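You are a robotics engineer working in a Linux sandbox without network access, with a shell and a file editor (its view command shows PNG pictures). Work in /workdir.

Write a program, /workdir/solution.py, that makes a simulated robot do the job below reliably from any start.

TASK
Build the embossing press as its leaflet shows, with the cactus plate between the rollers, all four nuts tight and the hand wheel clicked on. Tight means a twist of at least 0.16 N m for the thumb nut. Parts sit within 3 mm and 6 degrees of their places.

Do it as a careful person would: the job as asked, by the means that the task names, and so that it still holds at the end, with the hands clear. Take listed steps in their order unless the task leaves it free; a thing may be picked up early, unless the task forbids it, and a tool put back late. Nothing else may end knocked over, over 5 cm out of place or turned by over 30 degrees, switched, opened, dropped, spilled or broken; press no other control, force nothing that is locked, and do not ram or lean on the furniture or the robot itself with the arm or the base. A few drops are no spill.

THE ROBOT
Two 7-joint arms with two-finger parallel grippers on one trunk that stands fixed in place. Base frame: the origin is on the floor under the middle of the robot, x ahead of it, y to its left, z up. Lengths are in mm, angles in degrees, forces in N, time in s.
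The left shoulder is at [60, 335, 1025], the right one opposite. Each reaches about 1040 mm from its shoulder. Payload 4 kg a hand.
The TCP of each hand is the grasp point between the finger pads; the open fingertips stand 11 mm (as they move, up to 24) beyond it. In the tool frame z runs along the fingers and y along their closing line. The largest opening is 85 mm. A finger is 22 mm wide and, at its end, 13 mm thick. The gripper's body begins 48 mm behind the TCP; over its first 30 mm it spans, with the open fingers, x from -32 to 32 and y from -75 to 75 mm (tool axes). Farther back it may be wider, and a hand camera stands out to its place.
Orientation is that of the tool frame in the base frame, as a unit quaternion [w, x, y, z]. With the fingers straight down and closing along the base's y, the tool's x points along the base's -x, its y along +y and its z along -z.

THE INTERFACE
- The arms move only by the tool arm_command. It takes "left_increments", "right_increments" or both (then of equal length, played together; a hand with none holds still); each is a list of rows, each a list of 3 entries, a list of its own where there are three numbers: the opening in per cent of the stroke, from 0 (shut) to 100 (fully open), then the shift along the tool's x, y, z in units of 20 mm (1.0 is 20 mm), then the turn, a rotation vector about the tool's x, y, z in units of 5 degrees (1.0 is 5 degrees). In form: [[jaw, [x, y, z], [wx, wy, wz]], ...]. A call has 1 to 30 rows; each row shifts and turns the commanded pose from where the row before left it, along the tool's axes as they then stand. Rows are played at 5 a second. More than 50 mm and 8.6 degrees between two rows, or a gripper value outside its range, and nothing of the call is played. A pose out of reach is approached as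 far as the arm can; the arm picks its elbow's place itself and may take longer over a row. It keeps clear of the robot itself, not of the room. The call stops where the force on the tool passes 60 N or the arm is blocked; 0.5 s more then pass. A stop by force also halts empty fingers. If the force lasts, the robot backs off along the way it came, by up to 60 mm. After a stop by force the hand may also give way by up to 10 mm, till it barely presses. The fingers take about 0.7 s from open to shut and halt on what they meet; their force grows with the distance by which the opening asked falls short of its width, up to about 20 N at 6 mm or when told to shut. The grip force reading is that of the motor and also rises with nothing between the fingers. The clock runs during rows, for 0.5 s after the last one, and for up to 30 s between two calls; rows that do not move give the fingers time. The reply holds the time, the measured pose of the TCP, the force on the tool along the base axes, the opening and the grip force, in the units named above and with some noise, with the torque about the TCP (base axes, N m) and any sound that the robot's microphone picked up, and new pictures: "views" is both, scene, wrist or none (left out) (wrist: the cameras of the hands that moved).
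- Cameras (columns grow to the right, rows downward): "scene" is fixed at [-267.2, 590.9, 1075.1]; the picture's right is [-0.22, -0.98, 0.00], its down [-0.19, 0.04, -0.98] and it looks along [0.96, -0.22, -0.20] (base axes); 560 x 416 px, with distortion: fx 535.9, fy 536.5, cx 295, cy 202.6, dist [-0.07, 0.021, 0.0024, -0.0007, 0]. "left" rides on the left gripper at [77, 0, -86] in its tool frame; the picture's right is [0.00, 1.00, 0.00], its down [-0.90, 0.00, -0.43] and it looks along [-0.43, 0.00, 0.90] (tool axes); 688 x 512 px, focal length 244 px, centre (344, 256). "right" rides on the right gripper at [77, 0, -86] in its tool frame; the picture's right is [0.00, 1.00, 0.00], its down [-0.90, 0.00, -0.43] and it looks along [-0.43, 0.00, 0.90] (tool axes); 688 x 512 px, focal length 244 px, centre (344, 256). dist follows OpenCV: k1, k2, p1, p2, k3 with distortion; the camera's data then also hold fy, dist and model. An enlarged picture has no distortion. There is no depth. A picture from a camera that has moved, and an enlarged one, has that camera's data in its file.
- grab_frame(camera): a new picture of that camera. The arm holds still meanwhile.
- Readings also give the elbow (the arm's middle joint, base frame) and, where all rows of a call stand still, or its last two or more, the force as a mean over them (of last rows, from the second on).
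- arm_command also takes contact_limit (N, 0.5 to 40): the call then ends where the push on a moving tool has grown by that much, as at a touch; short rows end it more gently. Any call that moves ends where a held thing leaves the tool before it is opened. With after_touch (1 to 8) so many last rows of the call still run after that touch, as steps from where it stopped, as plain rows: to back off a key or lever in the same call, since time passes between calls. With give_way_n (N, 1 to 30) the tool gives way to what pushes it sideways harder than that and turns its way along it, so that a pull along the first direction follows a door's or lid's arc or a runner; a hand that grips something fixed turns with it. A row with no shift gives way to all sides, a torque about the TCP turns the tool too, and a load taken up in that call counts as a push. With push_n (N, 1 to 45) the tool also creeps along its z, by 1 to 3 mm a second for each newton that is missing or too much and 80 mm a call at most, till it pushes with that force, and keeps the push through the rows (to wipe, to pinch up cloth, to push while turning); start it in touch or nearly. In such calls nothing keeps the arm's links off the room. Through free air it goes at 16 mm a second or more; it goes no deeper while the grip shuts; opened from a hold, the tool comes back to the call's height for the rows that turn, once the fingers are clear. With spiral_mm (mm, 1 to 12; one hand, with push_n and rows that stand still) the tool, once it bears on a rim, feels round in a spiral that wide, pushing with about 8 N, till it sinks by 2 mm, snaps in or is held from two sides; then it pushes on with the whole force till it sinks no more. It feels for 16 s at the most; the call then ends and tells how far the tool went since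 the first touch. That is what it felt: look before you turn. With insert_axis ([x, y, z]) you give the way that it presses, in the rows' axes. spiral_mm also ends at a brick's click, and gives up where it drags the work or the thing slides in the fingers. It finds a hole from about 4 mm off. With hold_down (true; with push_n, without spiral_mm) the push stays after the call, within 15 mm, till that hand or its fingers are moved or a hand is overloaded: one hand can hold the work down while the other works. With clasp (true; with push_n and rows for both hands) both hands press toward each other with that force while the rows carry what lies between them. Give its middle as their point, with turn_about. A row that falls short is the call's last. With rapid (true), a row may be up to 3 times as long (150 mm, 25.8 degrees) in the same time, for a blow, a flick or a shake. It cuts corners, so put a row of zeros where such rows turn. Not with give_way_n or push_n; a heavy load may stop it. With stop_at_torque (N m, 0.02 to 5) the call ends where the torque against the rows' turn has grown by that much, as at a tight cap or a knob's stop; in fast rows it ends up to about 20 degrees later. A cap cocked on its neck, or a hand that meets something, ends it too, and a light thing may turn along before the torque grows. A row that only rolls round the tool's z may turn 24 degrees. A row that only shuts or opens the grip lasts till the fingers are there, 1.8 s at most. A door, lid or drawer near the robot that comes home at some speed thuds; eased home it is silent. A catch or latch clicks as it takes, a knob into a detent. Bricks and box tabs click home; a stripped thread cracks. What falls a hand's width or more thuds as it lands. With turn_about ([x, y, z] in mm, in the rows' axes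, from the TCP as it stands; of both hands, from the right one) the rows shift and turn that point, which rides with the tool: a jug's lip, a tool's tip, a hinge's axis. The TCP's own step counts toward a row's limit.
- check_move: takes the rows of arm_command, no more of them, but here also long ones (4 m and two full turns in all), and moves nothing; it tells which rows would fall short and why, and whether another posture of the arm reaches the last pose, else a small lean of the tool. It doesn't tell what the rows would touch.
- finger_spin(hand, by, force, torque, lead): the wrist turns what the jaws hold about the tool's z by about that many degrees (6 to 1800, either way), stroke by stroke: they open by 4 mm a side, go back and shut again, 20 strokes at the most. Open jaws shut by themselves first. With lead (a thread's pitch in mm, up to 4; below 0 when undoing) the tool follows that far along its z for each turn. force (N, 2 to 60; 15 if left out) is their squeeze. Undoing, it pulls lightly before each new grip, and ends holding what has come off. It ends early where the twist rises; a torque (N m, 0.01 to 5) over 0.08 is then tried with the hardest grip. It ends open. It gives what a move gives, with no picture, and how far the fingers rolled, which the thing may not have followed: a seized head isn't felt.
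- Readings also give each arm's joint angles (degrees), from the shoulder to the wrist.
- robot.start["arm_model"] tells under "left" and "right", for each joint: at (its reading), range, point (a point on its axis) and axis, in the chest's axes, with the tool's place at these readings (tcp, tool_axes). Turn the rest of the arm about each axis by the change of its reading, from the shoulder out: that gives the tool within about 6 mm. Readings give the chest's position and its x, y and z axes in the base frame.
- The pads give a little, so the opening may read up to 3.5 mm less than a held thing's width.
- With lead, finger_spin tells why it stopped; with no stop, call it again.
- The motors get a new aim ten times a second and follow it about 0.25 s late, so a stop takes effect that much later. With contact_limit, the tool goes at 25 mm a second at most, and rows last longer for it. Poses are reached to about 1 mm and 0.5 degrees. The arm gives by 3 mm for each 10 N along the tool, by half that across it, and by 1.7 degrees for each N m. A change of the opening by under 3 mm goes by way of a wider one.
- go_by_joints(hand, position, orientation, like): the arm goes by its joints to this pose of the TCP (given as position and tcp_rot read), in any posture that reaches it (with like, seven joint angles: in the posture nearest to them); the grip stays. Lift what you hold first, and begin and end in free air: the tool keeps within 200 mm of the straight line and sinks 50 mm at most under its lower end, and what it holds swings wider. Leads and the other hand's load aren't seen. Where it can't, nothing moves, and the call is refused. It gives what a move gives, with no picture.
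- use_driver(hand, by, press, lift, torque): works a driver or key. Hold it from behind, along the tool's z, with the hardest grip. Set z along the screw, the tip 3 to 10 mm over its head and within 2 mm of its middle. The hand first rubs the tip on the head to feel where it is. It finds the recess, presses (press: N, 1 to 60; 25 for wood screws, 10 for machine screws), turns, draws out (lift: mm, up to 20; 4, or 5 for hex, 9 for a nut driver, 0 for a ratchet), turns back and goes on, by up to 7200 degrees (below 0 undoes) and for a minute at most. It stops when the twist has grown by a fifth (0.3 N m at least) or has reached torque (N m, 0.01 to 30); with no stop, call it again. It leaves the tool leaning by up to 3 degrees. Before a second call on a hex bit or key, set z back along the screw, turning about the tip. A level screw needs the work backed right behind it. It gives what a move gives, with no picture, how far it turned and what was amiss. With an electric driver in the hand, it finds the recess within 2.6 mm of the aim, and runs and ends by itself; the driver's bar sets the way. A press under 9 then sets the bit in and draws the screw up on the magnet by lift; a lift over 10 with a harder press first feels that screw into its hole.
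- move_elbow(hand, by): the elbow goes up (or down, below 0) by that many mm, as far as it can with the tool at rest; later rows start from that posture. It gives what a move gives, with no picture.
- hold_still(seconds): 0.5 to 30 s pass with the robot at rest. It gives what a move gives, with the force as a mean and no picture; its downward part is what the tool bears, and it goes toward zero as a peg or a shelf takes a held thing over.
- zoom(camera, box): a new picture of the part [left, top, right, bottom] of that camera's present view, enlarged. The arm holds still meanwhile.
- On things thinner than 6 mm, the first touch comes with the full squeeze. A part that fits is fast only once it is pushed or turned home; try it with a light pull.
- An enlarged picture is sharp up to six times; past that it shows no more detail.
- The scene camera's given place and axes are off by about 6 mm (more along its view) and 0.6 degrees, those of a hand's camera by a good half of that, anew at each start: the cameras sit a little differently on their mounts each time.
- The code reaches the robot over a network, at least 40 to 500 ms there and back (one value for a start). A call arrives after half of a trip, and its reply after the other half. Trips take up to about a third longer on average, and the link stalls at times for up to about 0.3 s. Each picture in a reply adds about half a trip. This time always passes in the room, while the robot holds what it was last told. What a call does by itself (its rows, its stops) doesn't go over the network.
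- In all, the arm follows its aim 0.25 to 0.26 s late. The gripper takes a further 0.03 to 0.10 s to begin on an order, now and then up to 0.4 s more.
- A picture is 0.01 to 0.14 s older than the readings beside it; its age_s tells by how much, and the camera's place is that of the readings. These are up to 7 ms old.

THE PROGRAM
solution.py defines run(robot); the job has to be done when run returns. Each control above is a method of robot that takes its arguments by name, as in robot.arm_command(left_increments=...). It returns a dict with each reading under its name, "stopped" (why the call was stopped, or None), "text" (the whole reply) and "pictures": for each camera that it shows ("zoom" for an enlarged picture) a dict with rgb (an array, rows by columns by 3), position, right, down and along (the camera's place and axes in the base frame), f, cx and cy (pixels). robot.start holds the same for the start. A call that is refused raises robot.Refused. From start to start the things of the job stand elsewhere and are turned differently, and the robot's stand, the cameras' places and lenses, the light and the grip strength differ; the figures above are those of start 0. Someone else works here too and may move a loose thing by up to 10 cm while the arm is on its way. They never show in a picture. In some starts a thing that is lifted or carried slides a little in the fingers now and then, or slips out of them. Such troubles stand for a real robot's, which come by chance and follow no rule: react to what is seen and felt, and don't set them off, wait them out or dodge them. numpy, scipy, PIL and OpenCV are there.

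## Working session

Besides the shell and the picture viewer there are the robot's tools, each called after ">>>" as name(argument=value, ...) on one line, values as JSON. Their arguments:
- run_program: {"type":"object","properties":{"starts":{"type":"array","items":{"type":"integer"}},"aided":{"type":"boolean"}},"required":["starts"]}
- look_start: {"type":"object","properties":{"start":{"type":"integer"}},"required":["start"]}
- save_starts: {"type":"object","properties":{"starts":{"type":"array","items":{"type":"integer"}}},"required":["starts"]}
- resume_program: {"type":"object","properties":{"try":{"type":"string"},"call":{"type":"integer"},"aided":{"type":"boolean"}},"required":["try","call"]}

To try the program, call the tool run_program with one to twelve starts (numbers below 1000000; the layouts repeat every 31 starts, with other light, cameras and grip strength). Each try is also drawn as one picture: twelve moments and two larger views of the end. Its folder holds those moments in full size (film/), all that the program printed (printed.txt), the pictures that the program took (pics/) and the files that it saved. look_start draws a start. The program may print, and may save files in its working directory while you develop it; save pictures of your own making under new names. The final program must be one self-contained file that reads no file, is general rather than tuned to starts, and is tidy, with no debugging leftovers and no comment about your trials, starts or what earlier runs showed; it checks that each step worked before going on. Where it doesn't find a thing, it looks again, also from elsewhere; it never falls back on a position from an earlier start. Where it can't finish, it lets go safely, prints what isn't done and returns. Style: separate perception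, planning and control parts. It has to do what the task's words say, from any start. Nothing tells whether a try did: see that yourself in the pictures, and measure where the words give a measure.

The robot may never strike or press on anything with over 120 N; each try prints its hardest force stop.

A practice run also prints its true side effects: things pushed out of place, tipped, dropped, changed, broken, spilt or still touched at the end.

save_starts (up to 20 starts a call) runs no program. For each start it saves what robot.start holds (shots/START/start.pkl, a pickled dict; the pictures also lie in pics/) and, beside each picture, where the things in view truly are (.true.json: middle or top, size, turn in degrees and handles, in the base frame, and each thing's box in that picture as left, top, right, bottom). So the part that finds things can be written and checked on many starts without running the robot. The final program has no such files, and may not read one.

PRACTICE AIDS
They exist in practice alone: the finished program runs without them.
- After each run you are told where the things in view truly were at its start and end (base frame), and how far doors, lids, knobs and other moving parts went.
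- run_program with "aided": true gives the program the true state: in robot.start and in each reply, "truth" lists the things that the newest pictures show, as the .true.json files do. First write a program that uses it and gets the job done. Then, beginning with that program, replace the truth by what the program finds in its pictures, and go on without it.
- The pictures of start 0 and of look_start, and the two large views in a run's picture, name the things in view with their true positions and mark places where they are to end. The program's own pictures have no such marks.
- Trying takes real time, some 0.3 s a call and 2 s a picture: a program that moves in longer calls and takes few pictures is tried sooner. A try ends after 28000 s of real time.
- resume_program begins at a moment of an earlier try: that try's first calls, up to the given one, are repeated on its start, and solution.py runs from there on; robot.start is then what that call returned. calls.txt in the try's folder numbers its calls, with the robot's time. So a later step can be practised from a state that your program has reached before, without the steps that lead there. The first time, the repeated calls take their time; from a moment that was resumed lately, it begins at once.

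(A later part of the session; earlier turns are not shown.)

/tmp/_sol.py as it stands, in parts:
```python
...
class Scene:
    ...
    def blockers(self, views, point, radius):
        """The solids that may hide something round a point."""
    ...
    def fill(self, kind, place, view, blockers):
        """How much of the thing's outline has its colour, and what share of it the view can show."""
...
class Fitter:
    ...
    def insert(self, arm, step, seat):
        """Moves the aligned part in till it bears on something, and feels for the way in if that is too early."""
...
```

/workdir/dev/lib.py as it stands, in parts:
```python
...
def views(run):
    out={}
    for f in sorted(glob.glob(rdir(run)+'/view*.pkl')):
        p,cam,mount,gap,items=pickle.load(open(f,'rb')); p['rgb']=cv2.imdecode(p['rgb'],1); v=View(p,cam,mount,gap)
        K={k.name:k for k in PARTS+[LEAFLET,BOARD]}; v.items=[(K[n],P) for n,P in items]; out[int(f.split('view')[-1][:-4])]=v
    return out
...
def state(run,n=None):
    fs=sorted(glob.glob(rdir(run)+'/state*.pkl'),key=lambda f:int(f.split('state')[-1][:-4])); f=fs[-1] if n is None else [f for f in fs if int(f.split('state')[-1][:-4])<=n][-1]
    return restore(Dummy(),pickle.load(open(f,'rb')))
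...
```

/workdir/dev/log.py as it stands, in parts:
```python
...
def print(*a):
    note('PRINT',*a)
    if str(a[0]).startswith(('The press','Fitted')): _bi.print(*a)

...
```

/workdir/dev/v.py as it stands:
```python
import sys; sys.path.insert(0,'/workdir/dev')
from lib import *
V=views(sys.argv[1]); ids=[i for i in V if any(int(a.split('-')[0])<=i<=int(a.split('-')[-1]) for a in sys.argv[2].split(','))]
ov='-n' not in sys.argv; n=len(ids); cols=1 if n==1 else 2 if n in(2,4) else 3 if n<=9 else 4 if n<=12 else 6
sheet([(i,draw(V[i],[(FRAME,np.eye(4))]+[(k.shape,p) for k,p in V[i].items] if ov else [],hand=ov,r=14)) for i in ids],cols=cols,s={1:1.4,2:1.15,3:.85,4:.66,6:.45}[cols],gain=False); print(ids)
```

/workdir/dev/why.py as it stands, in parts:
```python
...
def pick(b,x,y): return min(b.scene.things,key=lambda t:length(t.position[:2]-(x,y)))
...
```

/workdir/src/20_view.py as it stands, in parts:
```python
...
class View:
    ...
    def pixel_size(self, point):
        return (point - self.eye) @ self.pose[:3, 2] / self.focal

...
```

View /workdir/view/a.png

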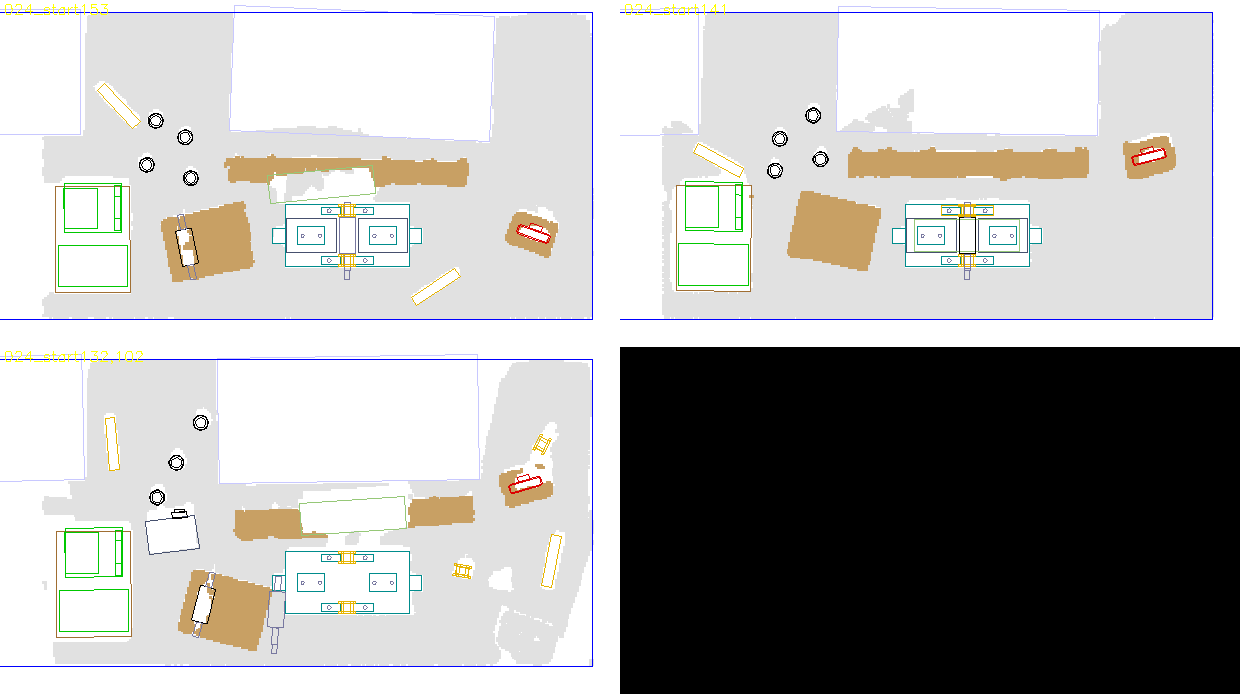

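```bash
cd /workdir && cat src/65_lookout.py && python3 dev/s.py 024_start128 'feed table' 60
```

```text
# ======================================================================================
# Control: looking round
# ======================================================================================

ZONES = [((0, 10), (190, 145)), ((260, -20), (135, 115)), ((280, 190), (115, 130)),
         ((-300, -15), (170, 115)), ((-300, 190), (130, 140))]
BOARD_ZONE = ((-400, 0), (90, 115))
PRESS_TOP = np.array(list(itertools.product((-60, 60), (-48, 48), (30, 96))))


def patch(centre, half):
    """A grid of points over a level rectangle."""
    return np.array([(centre[0] + s * half[0], centre[1] + t * half[1], 0)
                     for s in (-1, -0.5, 0, 0.5, 1) for t in (-1, -0.5, 0, 0.5, 1)])


def around(thing, margin):
    """Points that take in a thing with a margin round it."""
    corners = thing.kind.shape.corners
    box = apply(thing.place, list(itertools.product(*zip(corners.min(0), corners.max(0)))))
    return box + margin * unit((box - thing.position) * [1, 1, 0])


class Lookout:
    """Takes the hands' cameras to where they are needed, and keeps the scene up to date."""

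    def __init__(self, robot):
        self.robot = robot
        self.scene = Scene()
        self.arms = [Arm(robot, side) for side in SHOULDERS]
        self.sightings = []

    def obstacles(self):
        return Obstacles(self.scene.clouds())

    def first_views(self):
        """Yields sets of views from where the robot stands: those of the start, then with the wrists rolled."""
        pictures = dict(self.robot.start["pictures"])
        for roll in (0, 70, -140):
            for arm in self.arms if roll else ():
                arm.move(arm.aim @ turn(Z, roll), contact_limit=6)
                pictures[arm.side] = self.robot.grab_frame(camera=arm.side)["pictures"][arm.side]
            overview = View(pictures["scene"], self.arms[0].base @ camera_pose(pictures["scene"]))
            yield [arm.view(pictures[arm.side]) for arm in self.arms] + [overview]

    def find_press(self):
        """Finds the frame roughly, and puts the arm that is nearer to it first."""
        for views in self.first_views():
            press = find_frame(views, self.arms[0].base)
            if press is not None:
                self.rebase(press)
                self.arms.sort(key=lambda arm: arm.distance(np.zeros(3)))
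                return
        raise Trouble("the press's frame can't be found")

    def rebase(self, press):
        for arm in self.arms:
            if not arm.calibrated:
                arm.rebase(press)
        for arm, other in itertools.permutations(self.arms):
            arm.beside = rest_of_robot(other)

    def engage(self, arm):
        """Gets the other arm out of the way, and makes sure that this one's camera is calibrated."""
        for other in self.arms:
            if other is not arm:
                self.park(other)
        if not arm.calibrated:
            self.calibrate(arm)

    def ready(self, arms):
        """Yields those of the arms that can be engaged, each when it is."""
        for arm in arms:
            try:
                self.engage(arm)
            except Trouble as trouble:
                print(trouble)
            else:
                yield arm

    def park(self, arm):
        if not arm.parked:
            if arm.load or not any(arm.travel(tool, self.obstacles()) for tool in parking_poses(arm)[:4]):
                raise Trouble(f"the {arm.side} arm finds no way to its rest")
            arm.parked = True

    def look(self, arm, points, distance, earlier=(), wish=None, frame=None):
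        """A view of the points, or None if the arm can't get one. The picture takes in the frame points too."""
        obstacles = self.obstacles()
        for tool in itertools.islice(viewpoints(arm, points, distance, obstacles, self.scene.hidden, earlier, wish), 8):
            if arm.travel(tool, obstacles):
                return arm.zoom(points if frame is None else frame)
        return None

    def calibrate(self, arm):
        """Finds the frame's pose and the camera's seat on the hand from views of the frame at several rolls."""
        def wish(roll, side):
            def cost(tools, posture):
                cameras = tools @ CAMERA
                bearing = dot(unit(40 * Z - cameras[:, :3, 3]), cameras[:, :3, 0])
                return abs(posture.roll - roll) / 2 + 40 * abs(bearing - 0.5 * side)
            return cost

        eyes, top = [], apply(shift(z=40), patch((0, 0), (90, 45)))
        for distance in (240, 270, 220):
            if not self.arms[0].calibrated:
                view = self.look(arm, patch((0, 0), (150, 100)), distance + 60, eyes)
                press = view and find_frame([view], arm.base)
                self.rebase(np.eye(4) if press is None else press)
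            views, sense = [], 1 if arm.joints[6] > 0 else -1
            for roll, side in ((80, 0), (20, 1), (-20, -1), (-80, 0)):
                view = self.look(arm, top, distance, eyes[-1:], wish(sense * roll, side), FRAME.corners)
                if view:
                    views.append(view)
                    eyes.append(view.eye)
            if len(views) > 1:
                found = fit(FRAME, np.eye(4), views, (12, 8, 6, 4, 2, 1, 1), ON_BENCH, blockers=self.scene.solids()[1:],
                            calibrate=True)
                note("calibration", arm.side, show(found.place), show(found.mount), found.support, found.count)
                if found.support > 0.58:
                    self.rebase(found.place)
                    arm.mount, arm.calibrated = arm.mount @ found.mount, True
                    return
        raise Trouble(f"the {arm.side} camera gets no clear view of the frame")

    def glance(self, arm, points, distance, frame=None):
        """A view of the points from a side that they haven't been seen from, or None."""
        target = points.mean(0)
        earlier = [eye for eye, seen in self.sightings if length(seen - target) < 25]
        view = self.look(arm, points, distance, earlier[-5:], frame=frame)
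        if view:
            self.sightings.append((view.eye, target))
        return view

    def zone_view(self, centre, half, distance):
        arms = self.ready(arm for arm in self.arms if arm.distance(centre) < 1100)
        return next(filter(None, (self.glance(arm, patch(centre, half), distance) for arm in arms)), None)

    def survey(self):
        """Looks over the whole bench for the tall things and the parts."""
        self.engage(self.arms[0])
        views = []
        for zones in (ZONES, ZONES[2::2], ZONES[::2]):
            views += filter(None, (self.zone_view(*zone, 390) for zone in zones))
            leaflets = find_leaflets(views)
            if len(leaflets) >= LEAFLET.count:
                break
        self.scene.things += [Thing(LEAFLET, place) for place in leaflets]
        for view in views:
            self.scene.search(BOARD, [view])
        for _ in range(3):
            view = not self.scene.all(BOARD) and self.zone_view(*BOARD_ZONE, 390)
            if view:
                self.scene.search(BOARD, [view])
        for view in views:
            self.scene.update([view])
        note("survey", *[f"\n  {thing.kind.name} {show(thing.place)} {thing.score:.2f}" for thing in self.scene.things])

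    def hunt(self, kind, near):
        """Looks for a missing part, first round a point and then zone by zone; gives it, or None."""
        known = self.scene.all(kind)
        zones = sorted(ZONES, key=lambda zone: length(near[:2] - zone[0]))
        for centre, half in [(near[:2], (125, 125))] * 2 + zones * 2:
            view = self.zone_view(centre, half, 340)
            if view:
                self.scene.update([view], sought=kind)
                new = [thing for thing in self.scene.all(kind) if thing not in known]
                if new:
                    return max(new, key=by_score)
        return None

    def inspect(self, thing):
        """Looks closely at a thing from two sides. Gives it as it is found then, or None if it isn't there."""
        kind, point = thing.kind, thing.position.copy()
        for arm in self.ready(sorted(self.arms, key=lambda arm: max(arm.distance(point), 860))):
            views = [self.glance(arm, around(thing, 8), 150 + kind.radius, around(thing, 45)) for _ in range(2)]
            views = list(filter(None, views))
            if views:
                self.scene.update(views, sought=kind)
                found = min(self.scene.all(kind), key=lambda other: length(other.position - point), default=None)
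                if found is None or length(found.position - point) > kind.radius + 15:
                    return None
                if kind is PLATE:
                    found.place = self.scene.right_way_round(found, views)
                found.failures = max(found.failures, thing.failures)
                note("inspected", show(found.place), found.score)
                return found
        raise Trouble(f"no camera can be brought near the {kind.name}")

    def press_views(self):
        """Views of the press from three sides."""
        self.engage(self.arms[0])
        return list(filter(None, (self.glance(self.arms[0], PRESS_TOP, 220, FRAME.corners) for _ in range(3))))

    def missing_from_press(self, steps):
        """Those of the steps whose parts new views don't show in their seats."""
        views = self.press_views()
        verdicts = {step: {self.scene.shows_seated(step, view) for view in views} for step in steps}
        return [step for step in steps if False in verdicts[step] and True not in verdicts[step]]
154 STEP right feed table 154
159 inspected [133.1 27.1 8.7 -92.9 2.4 -11.2] 0.87
159 TRANSFER left [0 0 -20.7 0 0 0] [137.1 26.1 29 87.1 -2.4 -168.8] [58 0 66.7 0 0 180] [ 0.  0. 30.] 70 70 17.59
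161 hover [131 28.8 9.4 -92.8 0.8 -11] 0.91 129 (2.75, 1.55)
165 PRINT right feed table: the fingers didn't close on the feed table
165 STEP right feed table 165
172 inspected [-271.4 215 10 -64.2 -9.7 0.1] 0.92
172 STAGING feed table left [0 -8 -12.1 -90 0 0] [-279.5 213.4 21.9 -154.2 0.1 -170.3] [266.9 -41 15.1 30 0 180] 85.4 43.90
174 hover [-271.9 213.8 10.8 -64.3 -9.7 0.2] 0.94 126 (1.60, 0.16)
180 in hand [-0.6 0 -0.5 0.3 -0.1 0.1] 0.95 116
185 in hand [0 -0.1 -0.2 0 0 0.1] 0.94 116
188 STEP right feed table 188
192 inspected [260.9 -46.8 3 -60.2 -0.2 179.9] 0.96
192 TRANSFER left [0 0 -18.7 0 0 0] [260.9 -46.7 21.7 119.8 0.2 -179.9] [58 0 64.7 0 0 180] [ 0.  0. 30.] 70 70 5.88
194 hover [260 -45.6 3.3 -60 -0.4 180] 0.89 129 (1.54, 0.31)
200 in hand [0.4 -0.5 -0.6 0.7 -0.3 -0.1] 0.91 105
203 in hand [-0.1 0 0 0 0.1 -0.1] 0.90 104
205 inserted 4.47 [1.8 -1.3 -4.5 -0.2 0 0.1] [-0.85 -0.15 -0.2 ]
206 spiralled 1.68 [0.9 -0.6 -1.7 -0.3 0.2 0.6] [-2.68  3.99  7.2 ]
207 in hand [0 0 -0.4 -0.2 -0.4 -0.1] 0.91 103
207 to go 2.06
211 SEAT right feed table [0.8 -0.6 0 0.1 0.2 -0.7] 0.92 129
211 STEP left feed table 211
215 inspected [133.1 27.1 8.7 -92.9 2.4 -11.2] 0.87
215 TRANSFER left [24 0 -19.7 0 0 0] [138.1 50.1 29 87.1 -2.4 -168.8] [-82 0 65.7 180 0 180] [ 0.  0. 30.] 70 70 38.96
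217 hover [130.2 28.4 9.5 -90.9 0.4 -10.8] 0.91 129 (3.28, 2.82)
221 PRINT left feed table: the fingers didn't close on the feed table
221 STEP left feed table 221
227 inspected [133.1 27.1 8.7 -92.9 2.4 -11.2] 0.87
227 TRANSFER left [24 0 -19.7 0 0 0] [138.1 50.1 29 87.1 -2.4 -168.8] [-82 0 65.7 180 0 180] [ 0.  0. 30.] 70 70 68.96
229 hover [128.8 30.7 9.2 -88.8 2.6 -11.2] 0.45 129 (5.62, 4.02)
229 PRINT left feed table: the feed table is no longer where it was
229 STEP left feed table 229
258 inspected [133.1 27.1 8.7 -92.9 2.4 -11.2] 0.87
258 TRANSFER left [24 0 -19.7 0 0 0] [138.1 50.1 29 87.1 -2.4 -168.8] [-82 0 65.7 180 0 180] [ 0.  0. 30.] 70 70 98.96
260 hover [129.3 30.1 9 -88.8 2.5 -11.1] 0.43 129 (4.84, 4.04)
260 PRINT left feed table: the feed table is no longer where it was
260 STEP left feed table 260
264 inspected [126.9 29 7.7 -89.3 -4.6 -4.6] 0.90
264 STAGING feed table left [0 0 -11.1 -90 0 0] [127.8 29.9 18.7 0.4 4.6 175.4] [233 -45 14.1 30 0 180] 85.4 24.87
266 hover [127.6 27.8 8.3 -89.2 -4.6 -4.5] 0.94 138 (1.52, 0.10)
272 in hand [-0.5 -0.5 -0.5 0.3 0.4 0.6] 0.81 115
274 in hand [0 -0.1 -0.1 -0.1 0.1 0.2] 0.92 115
277 STEP left feed table 277
281 inspected [233.5 -44.7 3 -60 0.1 179.9] 0.96
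281 TRANSFER left [0 0 -18.7 0 0 0] [233.5 -44.8 21.7 120 -0.1 -179.9] [-58 0 64.7 0 0 180] [ 0.  0. 30.] 70 70 6.15
283 hover [231 -44.9 3.4 -60 -0.3 180] 0.90 129 (2.49, 0.37)
289 in hand [0.3 -0.5 -0.1 0.6 -0.5 -0.2] 0.90 105
293 in hand [-0.1 0 0 0.1 0.1 0.2] 0.93 103
295 inserted 1.16 [1.4 1.4 -1.1 -0.1 -0.1 -0.1] [ 0.58 -1.12  0.9 ]
296 in hand [-0.2 0.1 0.2 0.1 -0.1 -0.1] 0.91 103
296 to go 0.95
300 SEAT left feed table [-0.9 0 0.6 -0.1 0.3 0.4] 0.93 129
```

```bash
cd /workdir && sed -n 1,231p src/30_scene.py
```

```text
# ======================================================================================
# Perception: what lies where
# ======================================================================================

def ramp(values, low, high):
    return np.clip((values - low) / (high - low), 0, 1).astype(np.float32)


def blur(image, sigma):
    return cv2.GaussianBlur(image, (0, 0), sigma)


def grown(mask, pixels):
    return cv2.dilate(mask, np.ones((2 * round(pixels) + 1,) * 2, np.uint8))


def depth_within(mask):
    return cv2.distanceTransform(np.asarray(mask, np.uint8), cv2.DIST_L2, 3)


def opened(mask, radius):
    """What is left of a mask when all that is thinner than a disc is taken away."""
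    return depth_within(depth_within(mask) < radius) <= radius


def closed(mask, radius):
    return ~opened(~mask, radius)


class Colours:
    """For each colour of the kit, how much each pixel of a view looks like it beside the grey bench."""

    def __init__(self, view, bench):
        log = np.log(blur(view.rgb.astype(np.float32), 1.0) + 4)
        red, blue, light = log[..., 0] - log[..., 1], log[..., 2] - log[..., 1], log[..., 1]
        grey = (abs(red) < 0.11) & (abs(blue) < 0.11) & (bench > 0)
        if grey.sum() < 2000:
            grey = view.clear > 0
        plain = grey & (light >= np.percentile(light[grey][::7], 40))
        red, blue = red - np.median(red[plain][::7]), blue - np.median(blue[plain][::7])
        light = light - self.bench_light(view, light, grey & (abs(blue - red) < 0.06))
        tint = np.maximum(abs(red), abs(blue))
        self.green = ramp(np.maximum(red, blue), -0.08, -0.16)
        self.masks = {
            "gold": ramp(blue, -0.33, -0.45) * ramp(red, 0.04, 0.1) * ramp(red, 0.62, 0.52),
            "wood": ramp(blue, -0.11, -0.17) * ramp(blue, -0.45, -0.35) * ramp(red, 0.09, 0.13) * ramp(red, 0.36, 0.28),
            "red": ramp(red, 0.4, 0.55) * ramp(blue, 0.1, 0.0) * ramp(blue, -0.5, -0.35),
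            "black": ramp(light, -0.75, -1.05) * ramp(tint, 0.3, 0.2),
            "slate": ramp(light, -0.1, -0.25) * ramp(light, -1.2, -0.95) * ramp(blue - red, 0.02, 0.07) * ramp(tint, 0.2, 0.15),
            "steel": ramp(light, -0.9, -0.6) * ramp(tint, 0.16, 0.11),
            "bare": ramp(abs(light), 0.45, 0.3) * ramp(tint, 0.09, 0.06),
            "cream": np.maximum(ramp(light + 3 * (red - blue), 0.25, 0.4) * ramp(tint, 0.19, 0.15), self.green),
        }
        dx, dy = (cv2.Sobel(view.log, cv2.CV_32F, *order) / 8 for order in ((1, 0), (0, 1)))
        xx, yy, xy = (np.einsum("ijk,ijk->ij", a, b) for a, b in ((dx, dx), (dy, dy), (dx, dy)))
        self.grain = np.dstack([xx - yy, 2 * xy]) / (xx + yy + 0.03 ** 2)[..., None]

    @staticmethod
    def bench_light(view, light, grey):
        """The bare bench's brightness all over the picture, shade included."""
        cell = 16
        small = np.where(grey, light, np.nan)[cell // 2::cell, cell // 2::cell]
        reach = int(np.clip(65 / view.bench_pixel / cell, 3, 14))
        padded = np.pad(small, reach, constant_values=np.nan)
        windows = np.sort(np.lib.stride_tricks.sliding_window_view(padded, (2 * reach + 1,) * 2)
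                          .reshape(*small.shape, -1), axis=2)
        counts = np.isfinite(windows).sum(2, keepdims=True)
        local = np.take_along_axis(windows, (0.6 * counts).astype(int), 2)[..., 0]
        local = np.where(counts[..., 0] > 5, local, np.median(light[grey] if grey.any() else light))
        return cv2.resize(blur(local.astype(np.float32), 1.0), tuple(view.size))


def find_leaflets(views):
    """The leaflets in their row at the back, found by the step from grey to white at their feet and sides."""
    def evidence(height, inside, *outside):
        """For each cell, how clearly the paper begins at a height on a leaflet that has its foot there."""
        steps = []
        for view in views:
            points = feet + (0, 0.577 * height, height)
            light = [view.sample(view.log, points + offset, np.nan).min(2) for offset in (inside, *outside)]
            step = ramp(light[0] - np.max(light[1:], 0), 0.03, 0.22) - 0.3
            steps.append(np.where(view.sample(view.clear, points) > 0.9, step, np.nan))
        return np.nansum(steps, 0) / np.maximum(np.isfinite(steps).sum(0), 1)

    cell, half = 3.0, 70
    xs, ys = np.meshgrid(np.arange(-1100, 600, cell), np.arange(125, 230, cell))
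    feet = np.stack([xs, ys, 0 * xs], -1)
    score = 2 * cv2.blur(evidence(0, 3 * Y, -3 * Y, -12 * Y), (2 * half + 1, 1))
    for sign, height in itertools.product(SIGNS, range(10, 90, 15)):
        score += np.roll(evidence(height, 4 * sign * X, -4 * sign * X, -9 * sign * X), sign * half, axis=1) / 6
    score[xs + half * cell > BENCH_RIGHT] = 0
    leaflets = []
    while score.max() > 0.3:
        peak = np.unravel_index(score.argmax(), score.shape)
        edges = max((fit(LEAFLET.shape, pose(feet[peak]) @ turn(Z, yaw), views, (8, 5, 3), (5, 4, 0.1, 0.1, 0.1, 2))
                     for yaw in (0, -3, 3)), key=lambda found: found.support)
        note("   leaflet", show(edges.place), score[peak], edges.support)
        leaflets += [edges.place] if edges.support > 0.55 else []
        score[(abs(xs - xs[peak]) < 2 * half * cell) | (ys > ys[peak] + 12)] = 0
    return leaflets


def resting_turns(kind, rest):
    """The orientations in which to look for a thing that rests in a certain way."""
    low, high = kind.headings
    if kind.round_axis is not None and abs(kind.round_axis @ rest) > 0.5:
        high = low + 1
    elif kind is PLATE or any(abs(axis @ rest) > 0.5 for axis in kind.flips):
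        high = low + 180
    step = float(np.clip(400 / kind.radius, 3, 15))
    return [rotation(a * Z) @ upright(rest) for a in np.arange(low, high, step)]


def match(kind, view, layers, seed, height, turns):
    """Slides the thing's outline, at each orientation, over the picture round a pixel.

    The layers hold the thing's colour and the direction of the picture's edges. Gives pairs of a
    score and a pose, the best first.
    """
    origin = view.cast(seed, height)
    scale = min(1.0, view.pixel_size(origin) / max(0.9, kind.radius / 36))
    half = int(1.2 * kind.radius / view.pixel_size(origin) * scale) + 5
    slide = half * 2 // 3
    side = 2 * (half + slide) + 1
    warp = np.array([[3 * scale, 0, 0], [0, 3 * scale, 0]], float)
    warp[:, 2] = 3 * (half + slide - seed * scale) + 1
    window = cv2.warpAffine(layers, warp, (3 * side,) * 2, borderValue=(0.45, 0, 0))
    window = cv2.resize(window, (side, side), interpolation=cv2.INTER_AREA)
    window[..., 1:] = 2 * blur(window[..., 1:], 1.0)
    found = []
    for axes in turns:
        place = pose(origin, axes)
        polygons = [(polygon - seed) * scale + half for polygon in view.outline(kind.shape, place, kind.colour)]
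        inside = paint(polygons, (2 * half + 1,) * 2)
        rim = (grown(inside, 4) - grown(inside, 1)) * (kind.colour != "steel")
        template = np.zeros((*inside.shape, 3), np.float32)
        template[..., 0] = 0.7 * inside / (inside.sum() + 1) - 0.3 * rim / (rim.sum() + 1)
        points, tangents = kind.shape.edges(apply(inverse(place), view.eye))
        pixels = view.project(apply(place, points))
        dx, dy = unit(view.project(apply(place, points + 0.1 * tangents)) - pixels).T
        u, v = np.clip(np.round((pixels - seed) * scale + half), 0, 2 * half).astype(int).T
        np.add.at(template[..., 1:], (v, u), np.stack([dy * dy - dx * dx, -2 * dx * dy], 1) * 0.6 / (len(u) + 1))
        _, score, _, peak = cv2.minMaxLoc(cv2.matchTemplate(window, template, cv2.TM_CCORR))
        found.append((score, pose(view.cast(seed + (np.array(peak) - slide) / scale, origin[2]), axes)))
    return sorted(found, key=lambda pair: -pair[0])


@dataclass(eq=False)
class Thing:
    """A thing at a place. The score tells how well the pictures bear it out, and pixel how sharp they were."""
    kind: Kind
    place: np.ndarray
    score: float = 1.0
    pixel: float = 0.0
    failures: int = 0

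    @property
    def position(self):
        return self.place[:3, 3]

    @property
    def cloud(self):
        return apply(self.place, self.kind.shape.cloud)

    @property
    def is_suspect(self):
        return self.failures >= 2

    def is_at(self, place, distance, degrees):
        apart = difference(self.kind.nearest(self.place, place), place)
        return apart[0] < distance and apart[1] < degrees

    def lies_on(self, other):
        """Whether a part of this thing is right above the other."""
        local = apply(inverse(other.place), self.cloud)
        below = apply(inverse(other.place), other.position - 1e4 * Z)
        return other.kind.shape.hides(local, below, margin=-1.0).sum() > 5 and self.position[2] > other.position[2]


def by_score(thing):
    return thing.score


class Scene:
    """The press with the parts seated in it, the things found lying about, and a plan of the bench top."""

    PASSABLE, GOOD = 0.5, 0.72
    CELL = 3.0

    def __init__(self):
        self.seated = {}
        self.things = []
        xs, ys = np.meshgrid(np.arange(-490, BENCH_RIGHT, self.CELL), np.arange(BENCH_FRONT, BENCH_BACK, self.CELL))
        self.cells = np.stack([xs, ys, 0 * xs], -1)
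        self.bare = np.zeros(xs.shape, bool)
        self.wood = np.zeros(xs.shape, bool)

    def all(self, kind):
        return [thing for thing in self.things if thing.kind is kind]

    def loose_parts(self, but=None):
        return [thing for thing in self.things if thing.kind in PARTS and thing is not but]

    def everything(self):
        return [*self.seated.values(), *self.things]

    def solids(self, without=()):
        return [(FRAME, np.eye(4))] + [(thing.kind.shape, thing.place) for thing in self.everything() if thing not in without]

    def solid_clouds(self, without=()):
        return [apply(place, shape.cloud) for shape, place in self.solids(without)]

    def clouds(self, without=()):
        """Points on all that stands on the bench. Where tall things haven't been found yet, they fill the room."""
        clouds = self.solid_clouds(without)
        clouds += [self.cells[self.wood] + height * Z for height in (3, 11)]
        leaflets = [leaflet.position[0] for leaflet in self.all(LEAFLET)]
        unknown = [(UNKNOWN_LEFT, self.all(BOARD)), (UNKNOWN_BACK_LEFT, min(leaflets, default=0) < -400),
                   (UNKNOWN_BACK, max(leaflets, default=-400) > -400)]
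        return clouds + [shape.cloud for shape, found in unknown if not found]

    def hidden(self, points, eye, without=()):
        """The share of the points that things hide from an eye."""
        hidden = np.zeros(len(points), bool)
        for shape, place in self.solids(without):
            if shape in (FRAME, LEAFLET.shape, BOARD.shape):
                hidden |= shape.hides(apply(inverse(place), points), apply(inverse(place), eye))
        return hidden.mean()
```

```bash
cd /workdir && sed -n 246,500p src/30_scene.py
```

```text
    def blockers(self, views, point, radius):
        """The solids that may hide something round a point."""
        def in_the_way(view, corners):
            pixels, reach = view.project(corners) - view.project(point), radius / view.pixel_size(point)
            return (pixels.max(0) > -reach).all() and (pixels.min(0) < reach).all()

        return [(shape, place) for shape, place in self.solids()
                if any(in_the_way(view, apply(place, shape.corners)) for view in views)]

    def bench_pixels(self, view):
        """The pixels that show the bench top or what lies on it."""
        pixels = np.stack(np.meshgrid(*[np.arange(0, n, 4) + 1.5 for n in view.size]), -1)
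        x, y, _ = np.moveaxis(view.cast(pixels, 0), 2, 0)
        on_top = (x > self.cells[0, 0, 0]) & (x < BENCH_RIGHT) & (y > BENCH_FRONT + 3) & (y < BENCH_BACK)
        mask = cv2.resize(on_top.astype(np.float32), tuple(view.size), interpolation=cv2.INTER_NEAREST) * view.clear
        return mask * (1 - covered(view, [(LEAFLET.shape, leaflet.place) for leaflet in self.all(LEAFLET)]))

    def colours(self, view):
        if view.colours is None:
            view.colours = Colours(view, self.bench_pixels(view))
        return view.colours

    def fill(self, kind, place, view, blockers):
        """How much of the thing's outline has its colour, and what share of it the view can show."""
        polygons = view.outline(kind.shape, place, kind.colour)
        low, high = np.vstack(polygons).min(0), np.vstack(polygons).max(0)
        stride = (high - low).max() / 24 + 1e-6
        rows, columns = np.nonzero(paint([(polygon - low) / stride for polygon in polygons], (25, 25)))
        points = view.cast(low + stride * np.stack([columns, rows], 1), place[2, 3])
        colour = view.sample(self.colours(view).masks[kind.colour], points)
        shown = view.sample(view.clear, points) > 0.9
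        for shape, other in blockers:
            local = inverse(other)
            shown &= (colour > 0.5) | ~shape.hides(apply(local, points), apply(local, view.eye), margin=0.5)
        return float(colour[shown].sum() / (shown.sum() + 1e-6)), float(shown.mean())

    def has_room(self, thing):
        """Whether a thing could be where it is without sinking into the bench or the press."""
        points = thing.cloud[::5]
        press = self.solids(self.things) if length(thing.position[:2]) < 130 + thing.kind.radius else []
        sunk = sum(shape.encloses(apply(inverse(place), points), 2).mean() for shape, place in press)
        return sunk < 0.08 and thing.kind.lowest(thing.place) > -2.5

    def rated(self, kind, guess, views, reaches, slack, blockers):
        result = fit(kind.shape, guess, views, reaches, slack, blockers=blockers)
        fills, shown = np.array([self.fill(kind, result.place, view, blockers) for view in views]).T
        fill = fills @ shown / (shown.sum() + 1e-6)
        thing = Thing(kind, result.place, pixel=views[0].pixel_size(result.place[:3, 3]))
        thing.score = result.support * min(1.0, fill / 0.75) * min(1.0, 0.5 + shown.max()) * self.has_room(thing)
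        return thing

    def lying(self, kind, guess, views, blockers):
        """Fits a thing that rests in one of its usual ways, if the guess is near one."""
        rests = sorted(kind.rests, key=lambda rest: abs(guess[2, 3] - rest[1]))
        for (up, height), same in itertools.product(rests, kind.symmetries):
            axis = (guess @ same)[:3, :3] @ up
            if angle(axis, Z) < 9 and abs(guess[2, 3] - height) < 4:
                start = pose(views[0].slide(guess[:3, 3], height), rotation(swing(axis, Z)) @ guess[:3, :3])
                return self.rated(kind, start, views, (max(3, kind.radius / 10), 2, 1), LEVEL, blockers)
        return None

    def leaning(self, kind, guess, views, blockers):
        """Fits a thing at any height and tilt near the guess."""
        reaches = (max(4, kind.radius / 9), 3, 1.5, 1)
        best = self.rated(kind, guess, views, reaches, FREE, blockers)
        axes = [unit(axis * [1, 1, 0]) for axis in kind.squared(guess)[:3, :3].T if abs(axis[2]) < 0.6]
        for degrees, enough in ((0, 0.88), (14, 0.88), (30, 0.82), (48, 0.78))[:2 + len(views)]:
            for lean in [sign * degrees * axis for axis in axes for sign in SIGNS] if degrees else [0 * Z]:
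                if best.score > enough:
                    return best
                start = pose(guess[:3, 3], rotation(lean) @ guess[:3, :3])
                floor = start[2, 3] - kind.lowest(start) + (0 if degrees else 12)
                start[:3, 3] = views[0].slide(start[:3, 3], max(floor, start[2, 3] * (kind.lowest(guess) > 25)))
                best = max(best, self.rated(kind, start, views, reaches, FREE, blockers), key=by_score)
        return best

    def locate(self, kind, guess, views, flat=None):
        """Fits a thing near a guess, as resting in a usual way unless the pictures speak against it."""
        blockers = self.blockers(views, guess[:3, 3], 1.3 * kind.radius)
        best = flat = flat or self.lying(kind, guess, views, blockers)
        if not flat or kind is not BOARD and flat.score < (0.93 if kind in (FEED_TABLE, PLATE, CAP_BAR) else 0.8):
            free = self.leaning(kind, flat.place if flat else guess, views, blockers)
            flat = max(filter(None, (flat, self.lying(kind, free.place, views, blockers))), key=by_score, default=None)
            best = flat if flat and flat.score > free.score - (0.05 if len(views) > 1 else 0.12) else free
        if kind.near_flip is not None:
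            slack = LEVEL if best is flat else FREE
            flipped = self.rated(kind, kind.squared(best.place) @ turn(kind.near_flip, 180), views, (3, 2, 1), slack, blockers)
            bias = {NUT: 0.1, BLOCK: 0.05}.get(kind, 0) * round(best.place[2, 2])
            best = flipped if flipped.score > best.score + bias else best
        return best

    def seeds(self, kind, view, anywhere):
        """Yields pixels near which an unknown thing of the kind may lie, with the layers for matching."""
        colours, pixel = self.colours(view), view.bench_pixel
        bench, tried = self.bench_pixels(view), np.zeros(view.size[::-1], np.uint8)
        known = None
        for _ in range(12):
            if known != len(self.things):
                known = len(self.things)
                alike = [(thing.kind.shape, thing.place) for thing in self.everything()
                         if kind.colour in thing.kind.shape.colours or thing.kind is BOARD and kind is not FEED_TABLE]
                free = bench * (1 - grown(covered(view, alike), 1.5 / pixel))
                colour = colours.masks[kind.colour] * free
                patches = colour > 0.5
                if kind is STEEL_ROLLER and anywhere:
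                    patches &= closed(patches & (np.linalg.norm(colours.grain, axis=2) > 0.4), 16 / pixel)
                elif kind is STEEL_ROLLER:
                    patches &= closed(colours.masks["wood"] > 0.5, 20 / pixel)
                patches = opened(closed(patches, (20 if kind is BOARD else 3) / pixel), kind.girth / 2 / pixel)
                if not patches.any():
                    return
                weight = cv2.blur(cv2.blur(patches.astype(np.float32), (round(kind.radius / pixel),) * 2), (9, 9)) * patches
                unknown = np.maximum(covered(view, self.solids()), 1 - view.clear) * (colour < 0.5)
                layers = np.dstack([colour + 0.45 * unknown, colours.grain * free[..., None]])
            _, strength, _, seed = cv2.minMaxLoc(weight * (1 - tried))
            if strength < 0.15:
                return
            cv2.circle(tried, seed, round(0.9 * kind.radius / pixel), 1, -1)
            yield np.array(seed, float), layers

    def search(self, kind, views, anywhere=False):
        """Adds the things of a kind that the first view shows and that aren't known yet.

        They are looked for on the bench and in their holders or, with anywhere, also on top of the press.
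        """
        for seed, layers in self.seeds(kind, views[0], anywhere):
            floors = [floor for floor in PRESS_FLOORS if (abs(views[0].cast(seed, floor)[:2]) < (115, 70)).all()]
            found = [self.find_on(floor, kind, views, layers, seed) for floor in [0] + floors * anywhere]
            best = max(filter(None, found), key=by_score, default=None)
            if best and best.score > 0.25:
                self.add(self.locate(kind, best.place, views, best))

    def find_on(self, floor, kind, views, layers, seed):
        """The best fit of a thing that rests on a floor at some height, near a pixel of the first view; or None."""
        best = None
        for up, height in kind.rests:
            found = match(kind, views[0], layers, seed, floor + height, resting_turns(kind, up))
            blockers = self.blockers(views, found[0][1][:3, 3], 1.3 * kind.radius)
            for score, guess in found[:2]:
                if score > max(0.6, found[0][0] - 0.04):
                    thing = (self.rated(kind, guess, views, (9, 5, 3, 1.5, 1), FREE, blockers) if floor
                             else self.lying(kind, guess, views, blockers))
                    best = thing if best is None or thing.score > best.score + 0.05 else best
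            note("   seed", kind.name, seed, floor, round(found[0][0], 2), best and round(best.score, 2))
            if found[0][0] < 0.45 or best and best.score > self.GOOD:
                break
        return best

    def add(self, new):
        """Enters a thing unless a better-founded one of its colour takes its room; worse ones are dropped."""
        rivals = [thing for thing in self.things if thing.kind.colour == new.kind.colour
                  and length(thing.position - new.position) < 0.9 * min(thing.kind.radius, new.kind.radius)]
        if new.score > self.PASSABLE and all(thing.score < new.score for thing in rivals):
            note("   new", new.kind.name, show(new.place), round(new.score, 2))
            self.things = [thing for thing in self.things if thing not in rivals] + [new]

    def review(self, thing, views):
        """Corrects a known thing by new views that show it well enough. A doubtful one is taken off the list
        and given back, so that a search may find something better there."""
        self.things.remove(thing)
        blockers = self.blockers(views, thing.position, 1.3 * thing.kind.radius)
        fills, shown = np.array([self.fill(thing.kind, thing.place, view, blockers) for view in views]).T
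        sharper = views[0].pixel_size(thing.position) < 1.3 * thing.pixel
        if shown.min() > 0.6 and (sharper or fills.max() < 0.6 or thing.score < self.GOOD):
            again = self.locate(thing.kind, thing.place, views) if fills.max() > 0.3 else Thing(thing.kind, thing.place, 0.0)
            note("   review", thing.kind.name, show(again.place), round(thing.score, 2), round(again.score, 2), fills)
            if len(views) > 1 or again.score > thing.score - 0.1 or again.score < 0.8 * self.PASSABLE:
                thing.place, thing.score, thing.pixel = again.place, again.score, again.pixel
            if thing.score < self.GOOD:
                return thing
        self.things.append(thing)
        return None

    def chart(self, views):
        """Enters in the plan where the views show bare bench and where a wooden holder."""
        wood, through = np.zeros((2, *self.wood.shape), bool)
        for view in views:
            masks = self.colours(view).masks
            bench = self.bench_pixels(view) * (1 - grown(covered(view, self.solids()), 2 / view.bench_pixel))
            seen = {name: opened(masks[name] * bench > 0.5, 2.5 / view.bench_pixel).astype(np.float32)
                    for name in ("bare", "wood")}
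            self.bare |= view.sample(seen["bare"], self.cells) > 0.5
            wood |= view.sample(seen["wood"], self.cells + 8 * Z) > 0.5
            through |= view.sample(seen["bare"], self.cells + 5 * Z) > 0.5
        self.wood = (self.wood | wood) & ~through

    def update(self, views, sought=None):
        """Checks the known parts against new views, drops those that have gone, and adds new ones.

        A kind that is sought is looked for first, and also where it isn't usually found. A thing that
        has failed again and again may be a false one, and doesn't keep others of its kind off the list.
        """
        for kind in sorted(PARTS, key=lambda kind: kind is not sought):
            doubtful = [self.review(thing, views) for thing in self.all(kind)]
            room = kind.count - sum(step.kind is kind for step in self.seated)
            room += sum(thing.is_suspect for thing in self.all(kind))
            if sum(thing.score > self.GOOD for thing in self.all(kind)) < room:
                self.search(kind, views, anywhere=kind is sought)
            for thing in filter(None, doubtful):
                self.add(thing)
            surplus = sorted(self.all(kind), key=lambda thing: -thing.score)[room:]
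            self.things = [thing for thing in self.things if thing not in surplus]
        self.chart(views)

    def right_way_round(self, plate, views):
        """The plate's pose with the cacti's tops toward its +y: their arms are on that side of its middle line."""
        u, v = np.meshgrid(np.arange(-84, 85.0), np.arange(-22, 23.0))
        points = apply(plate.place, np.stack([u, v, 0 * u + 3], -1))
        green = sum(view.sample(self.colours(view).green * view.clear, points) for view in views)
        arms = (abs(abs(u) - 80) < 3) | (abs(abs(u) - 54) < 3)
        balance = (green * arms * np.sign(v) * (abs(abs(v) - 7) < 5)).sum() / (green[arms].sum() + 1)
        note("plate balance", balance, green.sum())
        return plate.place if balance > 0 else plate.place @ turn(Z, 180)

    def recheck(self, thing, view):
        """Fits the thing to one more view, near its known place and at the known height and tilt."""
        slack = (4, 4, 0.3, 0.3, 0.3, 3)
        return fit(thing.kind.shape, thing.place, [view], (5, 2.5, 1), slack, blockers=self.solids([thing]))

    def press_offset(self, view, extra):
        """Where a view shows the press, which should be at the origin. extra are solids that may hide it."""
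        found = fit(FRAME, np.eye(4), [view], (4, 2, 1), PRESS_SLACK, blockers=self.solids()[1:] + extra)
        note("press", show(found.place), found.support, found.count)
        return found.place if found.support > 0.35 and found.count >= 25 else np.eye(4)

    def shows_seated(self, step, view):
        """Whether a view of the press shows a step's part in its seat; None where it shows too little of it."""
        seat = self.press_offset(view, [(step.kind.shape, step.seat)]) @ step.seat
        blockers = self.solids([self.seated.get(step)])
        seen = fit(step.kind.shape, seat, [view], (4, 2, 1), SEAT_SLACK, blockers=blockers)
        distance, degrees = difference(seat, seen.place)
        note("SEAT", step.name, show(inverse(seat) @ seen.place), seen.support, seen.count)
        return seen.support > 0.5 and distance < 5 and degrees < 7 if seen.count > 20 else None

    def measure_seated(self, step, views):
        """Corrects the place of a seated part that is free to slide, by views of the press. Gives the part."""
        part = self.seated[step]
        for view in views:
            view.pose = inverse(self.press_offset(view, [])) @ view.pose
        seen = fit(step.kind.shape, step.seat, views, (9, 5, 2.5, 1.5, 1), LEVEL, blockers=self.solids([part]))
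        note("MEASURED", step.name, show(seen.place), seen.support, seen.count)
        if seen.support > 0.5:
            part.place, part.score = seen.place, seen.support
        return part
```

```bash
cd /workdir && export OMP_NUM_THREADS=1 OPENBLAS_NUM_THREADS=1; grep -n "^def \|^class \|    def " src/00_geometry.py src/20_view.py | cut -c1-170; grep -n "def pointing" -A6 src/00_geometry.py; grep -n "def interpolate" -A8 src/00_geometry.py; cat > /tmp/d4.py <<'E'
import sys; sys.path.insert(0,'/workdir/dev')
from why import *
b=state('024_start128',154); V=views('024_start128'); sc=b.scene; th=pick(b,133,27)
for i in V:
    if 154<i<160 or 211<i<216 or 221<i<228: print(i,sc.fill(th.kind,th.place,V[i],[s for s in sc.blockers([V[i]],th.position,1.3*48) if s[1] is not th.place]),V[i].pixel_size(th.position),th.pixel)
E
python3 /tmp/d4.py
```

```text
src/00_geometry.py:26:def unit(vectors):
src/00_geometry.py:30:def length(vector):
src/00_geometry.py:34:def pose(origin=(0, 0, 0), axes=np.eye(3)):
src/00_geometry.py:41:def shift(x=0.0, y=0.0, z=0.0):
src/00_geometry.py:45:def rotation(vector):
src/00_geometry.py:50:def rotation_vector(matrix):
src/00_geometry.py:54:def turn(axis, degrees):
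src/00_geometry.py:58:def inverse(matrix):
src/00_geometry.py:62:def apply(matrix, points):
src/00_geometry.py:66:def moved(matrix, offset):
src/00_geometry.py:70:def dot(a, b):
src/00_geometry.py:74:def arctan(y, x):
src/00_geometry.py:78:def angle(a, b):
src/00_geometry.py:82:def swing(a, b):
src/00_geometry.py:87:def upright(up):
src/00_geometry.py:92:def heading(vector):
src/00_geometry.py:96:def pointing(direction, camera_side):
src/00_geometry.py:102:def level(azimuth):
src/00_geometry.py:107:def difference(a, b):
src/00_geometry.py:112:def between(a, b, share):
src/00_geometry.py:118:def interpolate(start, goal, stride, arc=6.0):
src/00_geometry.py:125:class Shape:
src/00_geometry.py:128:    def __init__(self, spacing=3.0):
src/00_geometry.py:133:    def piece(self, corners, colour):
src/00_geometry.py:140:    def _edge(self, points, tangents):
src/00_geometry.py:144:    def _along(self, a, b):
src/00_geometry.py:148:    def line(self, *corners):
src/00_geometry.py:153:    def ring(self, centre, axis, radius):
src/00_geometry.py:159:    def _spokes(axis, count):
src/00_geometry.py:163:    def box(self, xs, ys, zs, colour, edges=True):
src/00_geometry.py:170:    def cylinder(self, centre, axis, radius, span, colour, rims=(True, True)):
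src/00_geometry.py:179:    def corners(self):
src/00_geometry.py:183:    def cloud(self):
src/00_geometry.py:195:    def _planes(self):
src/00_geometry.py:199:    def encloses(self, points, depth):
src/00_geometry.py:203:    def hides(self, points, eye, margin=-0.25):
src/00_geometry.py:212:    def edges(self, eye):
src/20_view.py:7:class View:
src/20_view.py:10:    def __init__(self, picture, camera, mount=None, gap=FULL_GAP):
src/20_view.py:22:    def eye(self):
src/20_view.py:26:    def log(self):
src/20_view.py:29:    def project(self, points):
src/20_view.py:33:    def pixel_size(self, point):
src/20_view.py:37:    def bench_pixel(self):
src/20_view.py:41:    def slide(self, point, height):
src/20_view.py:45:    def cast(self, pixels, height):
src/20_view.py:51:    def sample(self, image, points, outside=0.0):
src/20_view.py:57:    def outline(self, shape, place, colour=None):
src/20_view.py:67:    def clear(self):
src/20_view.py:76:def paint(polygons, size, origin=0.0):
src/20_view.py:83:def covered(view, solids):
src/20_view.py:91:def edge_candidates(view, shape, place, reach, blockers):
src/20_view.py:126:class Fit:
src/20_view.py:140:def nudge(state):
src/20_view.py:144:def likelihoods(offsets, clarity, expected, width):
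src/20_view.py:148:def vote(rows, offsets, clarity, slack, reach, noise):
src/20_view.py:159:def fit(shape, guess, views, reaches, slack=FREE, axes=np.eye(3), blockers=(), calibrate=False):
src/20_view.py:166:    def jacobian(points, across, origin, frame):
src/20_view.py:169:    def placed():
src/20_view.py:205:def teal_pixels(view):
src/20_view.py:210:def find_frame(views, base):
src/20_view.py:246:def find_in_hand(shape, tool, hold, view, slack, blockers):
96:def pointing(direction, camera_side):
97-    """The tool's axes with the fingers along a direction and the camera toward a side."""
98-    y = unit(np.cross(direction, camera_side))
99-    return np.stack([np.cross(y, direction), y, direction], -1)
100-
101-
102-def level(azimuth):
118:def interpolate(start, goal, stride, arc=6.0):
119-    """Evenly spaced poses after start up to goal, no farther apart than the stride and the arc."""
120-    distance, degrees = difference(start, goal)
121-    count = int(np.ceil(max(1, distance / stride, degrees / arc)))
122-    return [between(start, goal, (k + 1) / count) for k in range(count)]
123-
124-
125-class Shape:
126-    """A rigid thing made of convex pieces, with the edges that a camera sees on it."""
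157 (0.8771152225848062, 1.0) 0.2671783000273125 0.4896086849594559
159 (0.8206555697867558, 1.0) 0.29586794936813504 0.4896086849594559
213 (0.7997020178708079, 1.0) 0.36277023622108706 0.4896086849594559
215 (0.8435256366832735, 0.9788519637462235) 0.354754994121376 0.4896086849594559
225 (0.7756790825132347, 0.9916434540389972) 0.37894353922163804 0.4896086849594559
227 (0.8120391310008852, 1.0) 0.27487372905128454 0.4896086849594559
```

```bash
cd /workdir && export OMP_NUM_THREADS=1 OPENBLAS_NUM_THREADS=1; awk '/^#155 /,/^#160 /' runs/024_start128/log.txt | grep -v "^#\|route" | cut -c1-150; awk '/^#211 /,/^#216 /' runs/024_start128/log.txt | grep -v "^#\|route" | cut -c1-150; grep -n "133.1 27.1" runs/024_start128/log.txt | head -3; python3 dev/v.py 024_start128 157,159,161,213
```

```text
   review feed table [133.1 27.1 8.7 -92.9 2.4 -11.2] 0.94 0.87 [0.88 0.82]
inspected [133.1 27.1 8.7 -92.9 2.4 -11.2] 0.8654638039476399
TRANSFER left [0.0 0.0 -20.7 0.0 0.0 0.0] [137.1 26.1 29.0 87.1 -2.4 -168.8] [58.0 0.0 66.7 0.0 0.0 180.0] [ 0.  0. 30.] 70 70 17.588536716282164
press [0.8 0.4 1.0 0.2 0.1 -0.1] 0.7717397132843782 119
SEAT right feed table [0.8 -0.6 0.0 0.1 0.2 -0.7] 0.9153609681150906 129
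STEP left feed table 211
inspected [133.1 27.1 8.7 -92.9 2.4 -11.2] 0.8654638039476399
TRANSFER left [24.0 0.0 -19.7 0.0 0.0 0.0] [138.1 50.1 29.0 87.1 -2.4 -168.8] [-82.0 0.0 65.7 180.0 0.0 180.0] [ 0.  0. 30.] 70 70 38.96286489706125
371:   review feed table [133.1 27.1 8.7 -92.9 2.4 -11.2] 0.94 0.87 [0.88 0.82]
372:inspected [133.1 27.1 8.7 -92.9 2.4 -11.2] 0.8654638039476399
467:inspected [133.1 27.1 8.7 -92.9 2.4 -11.2] 0.8654638039476399
[157, 159, 161, 213]
```

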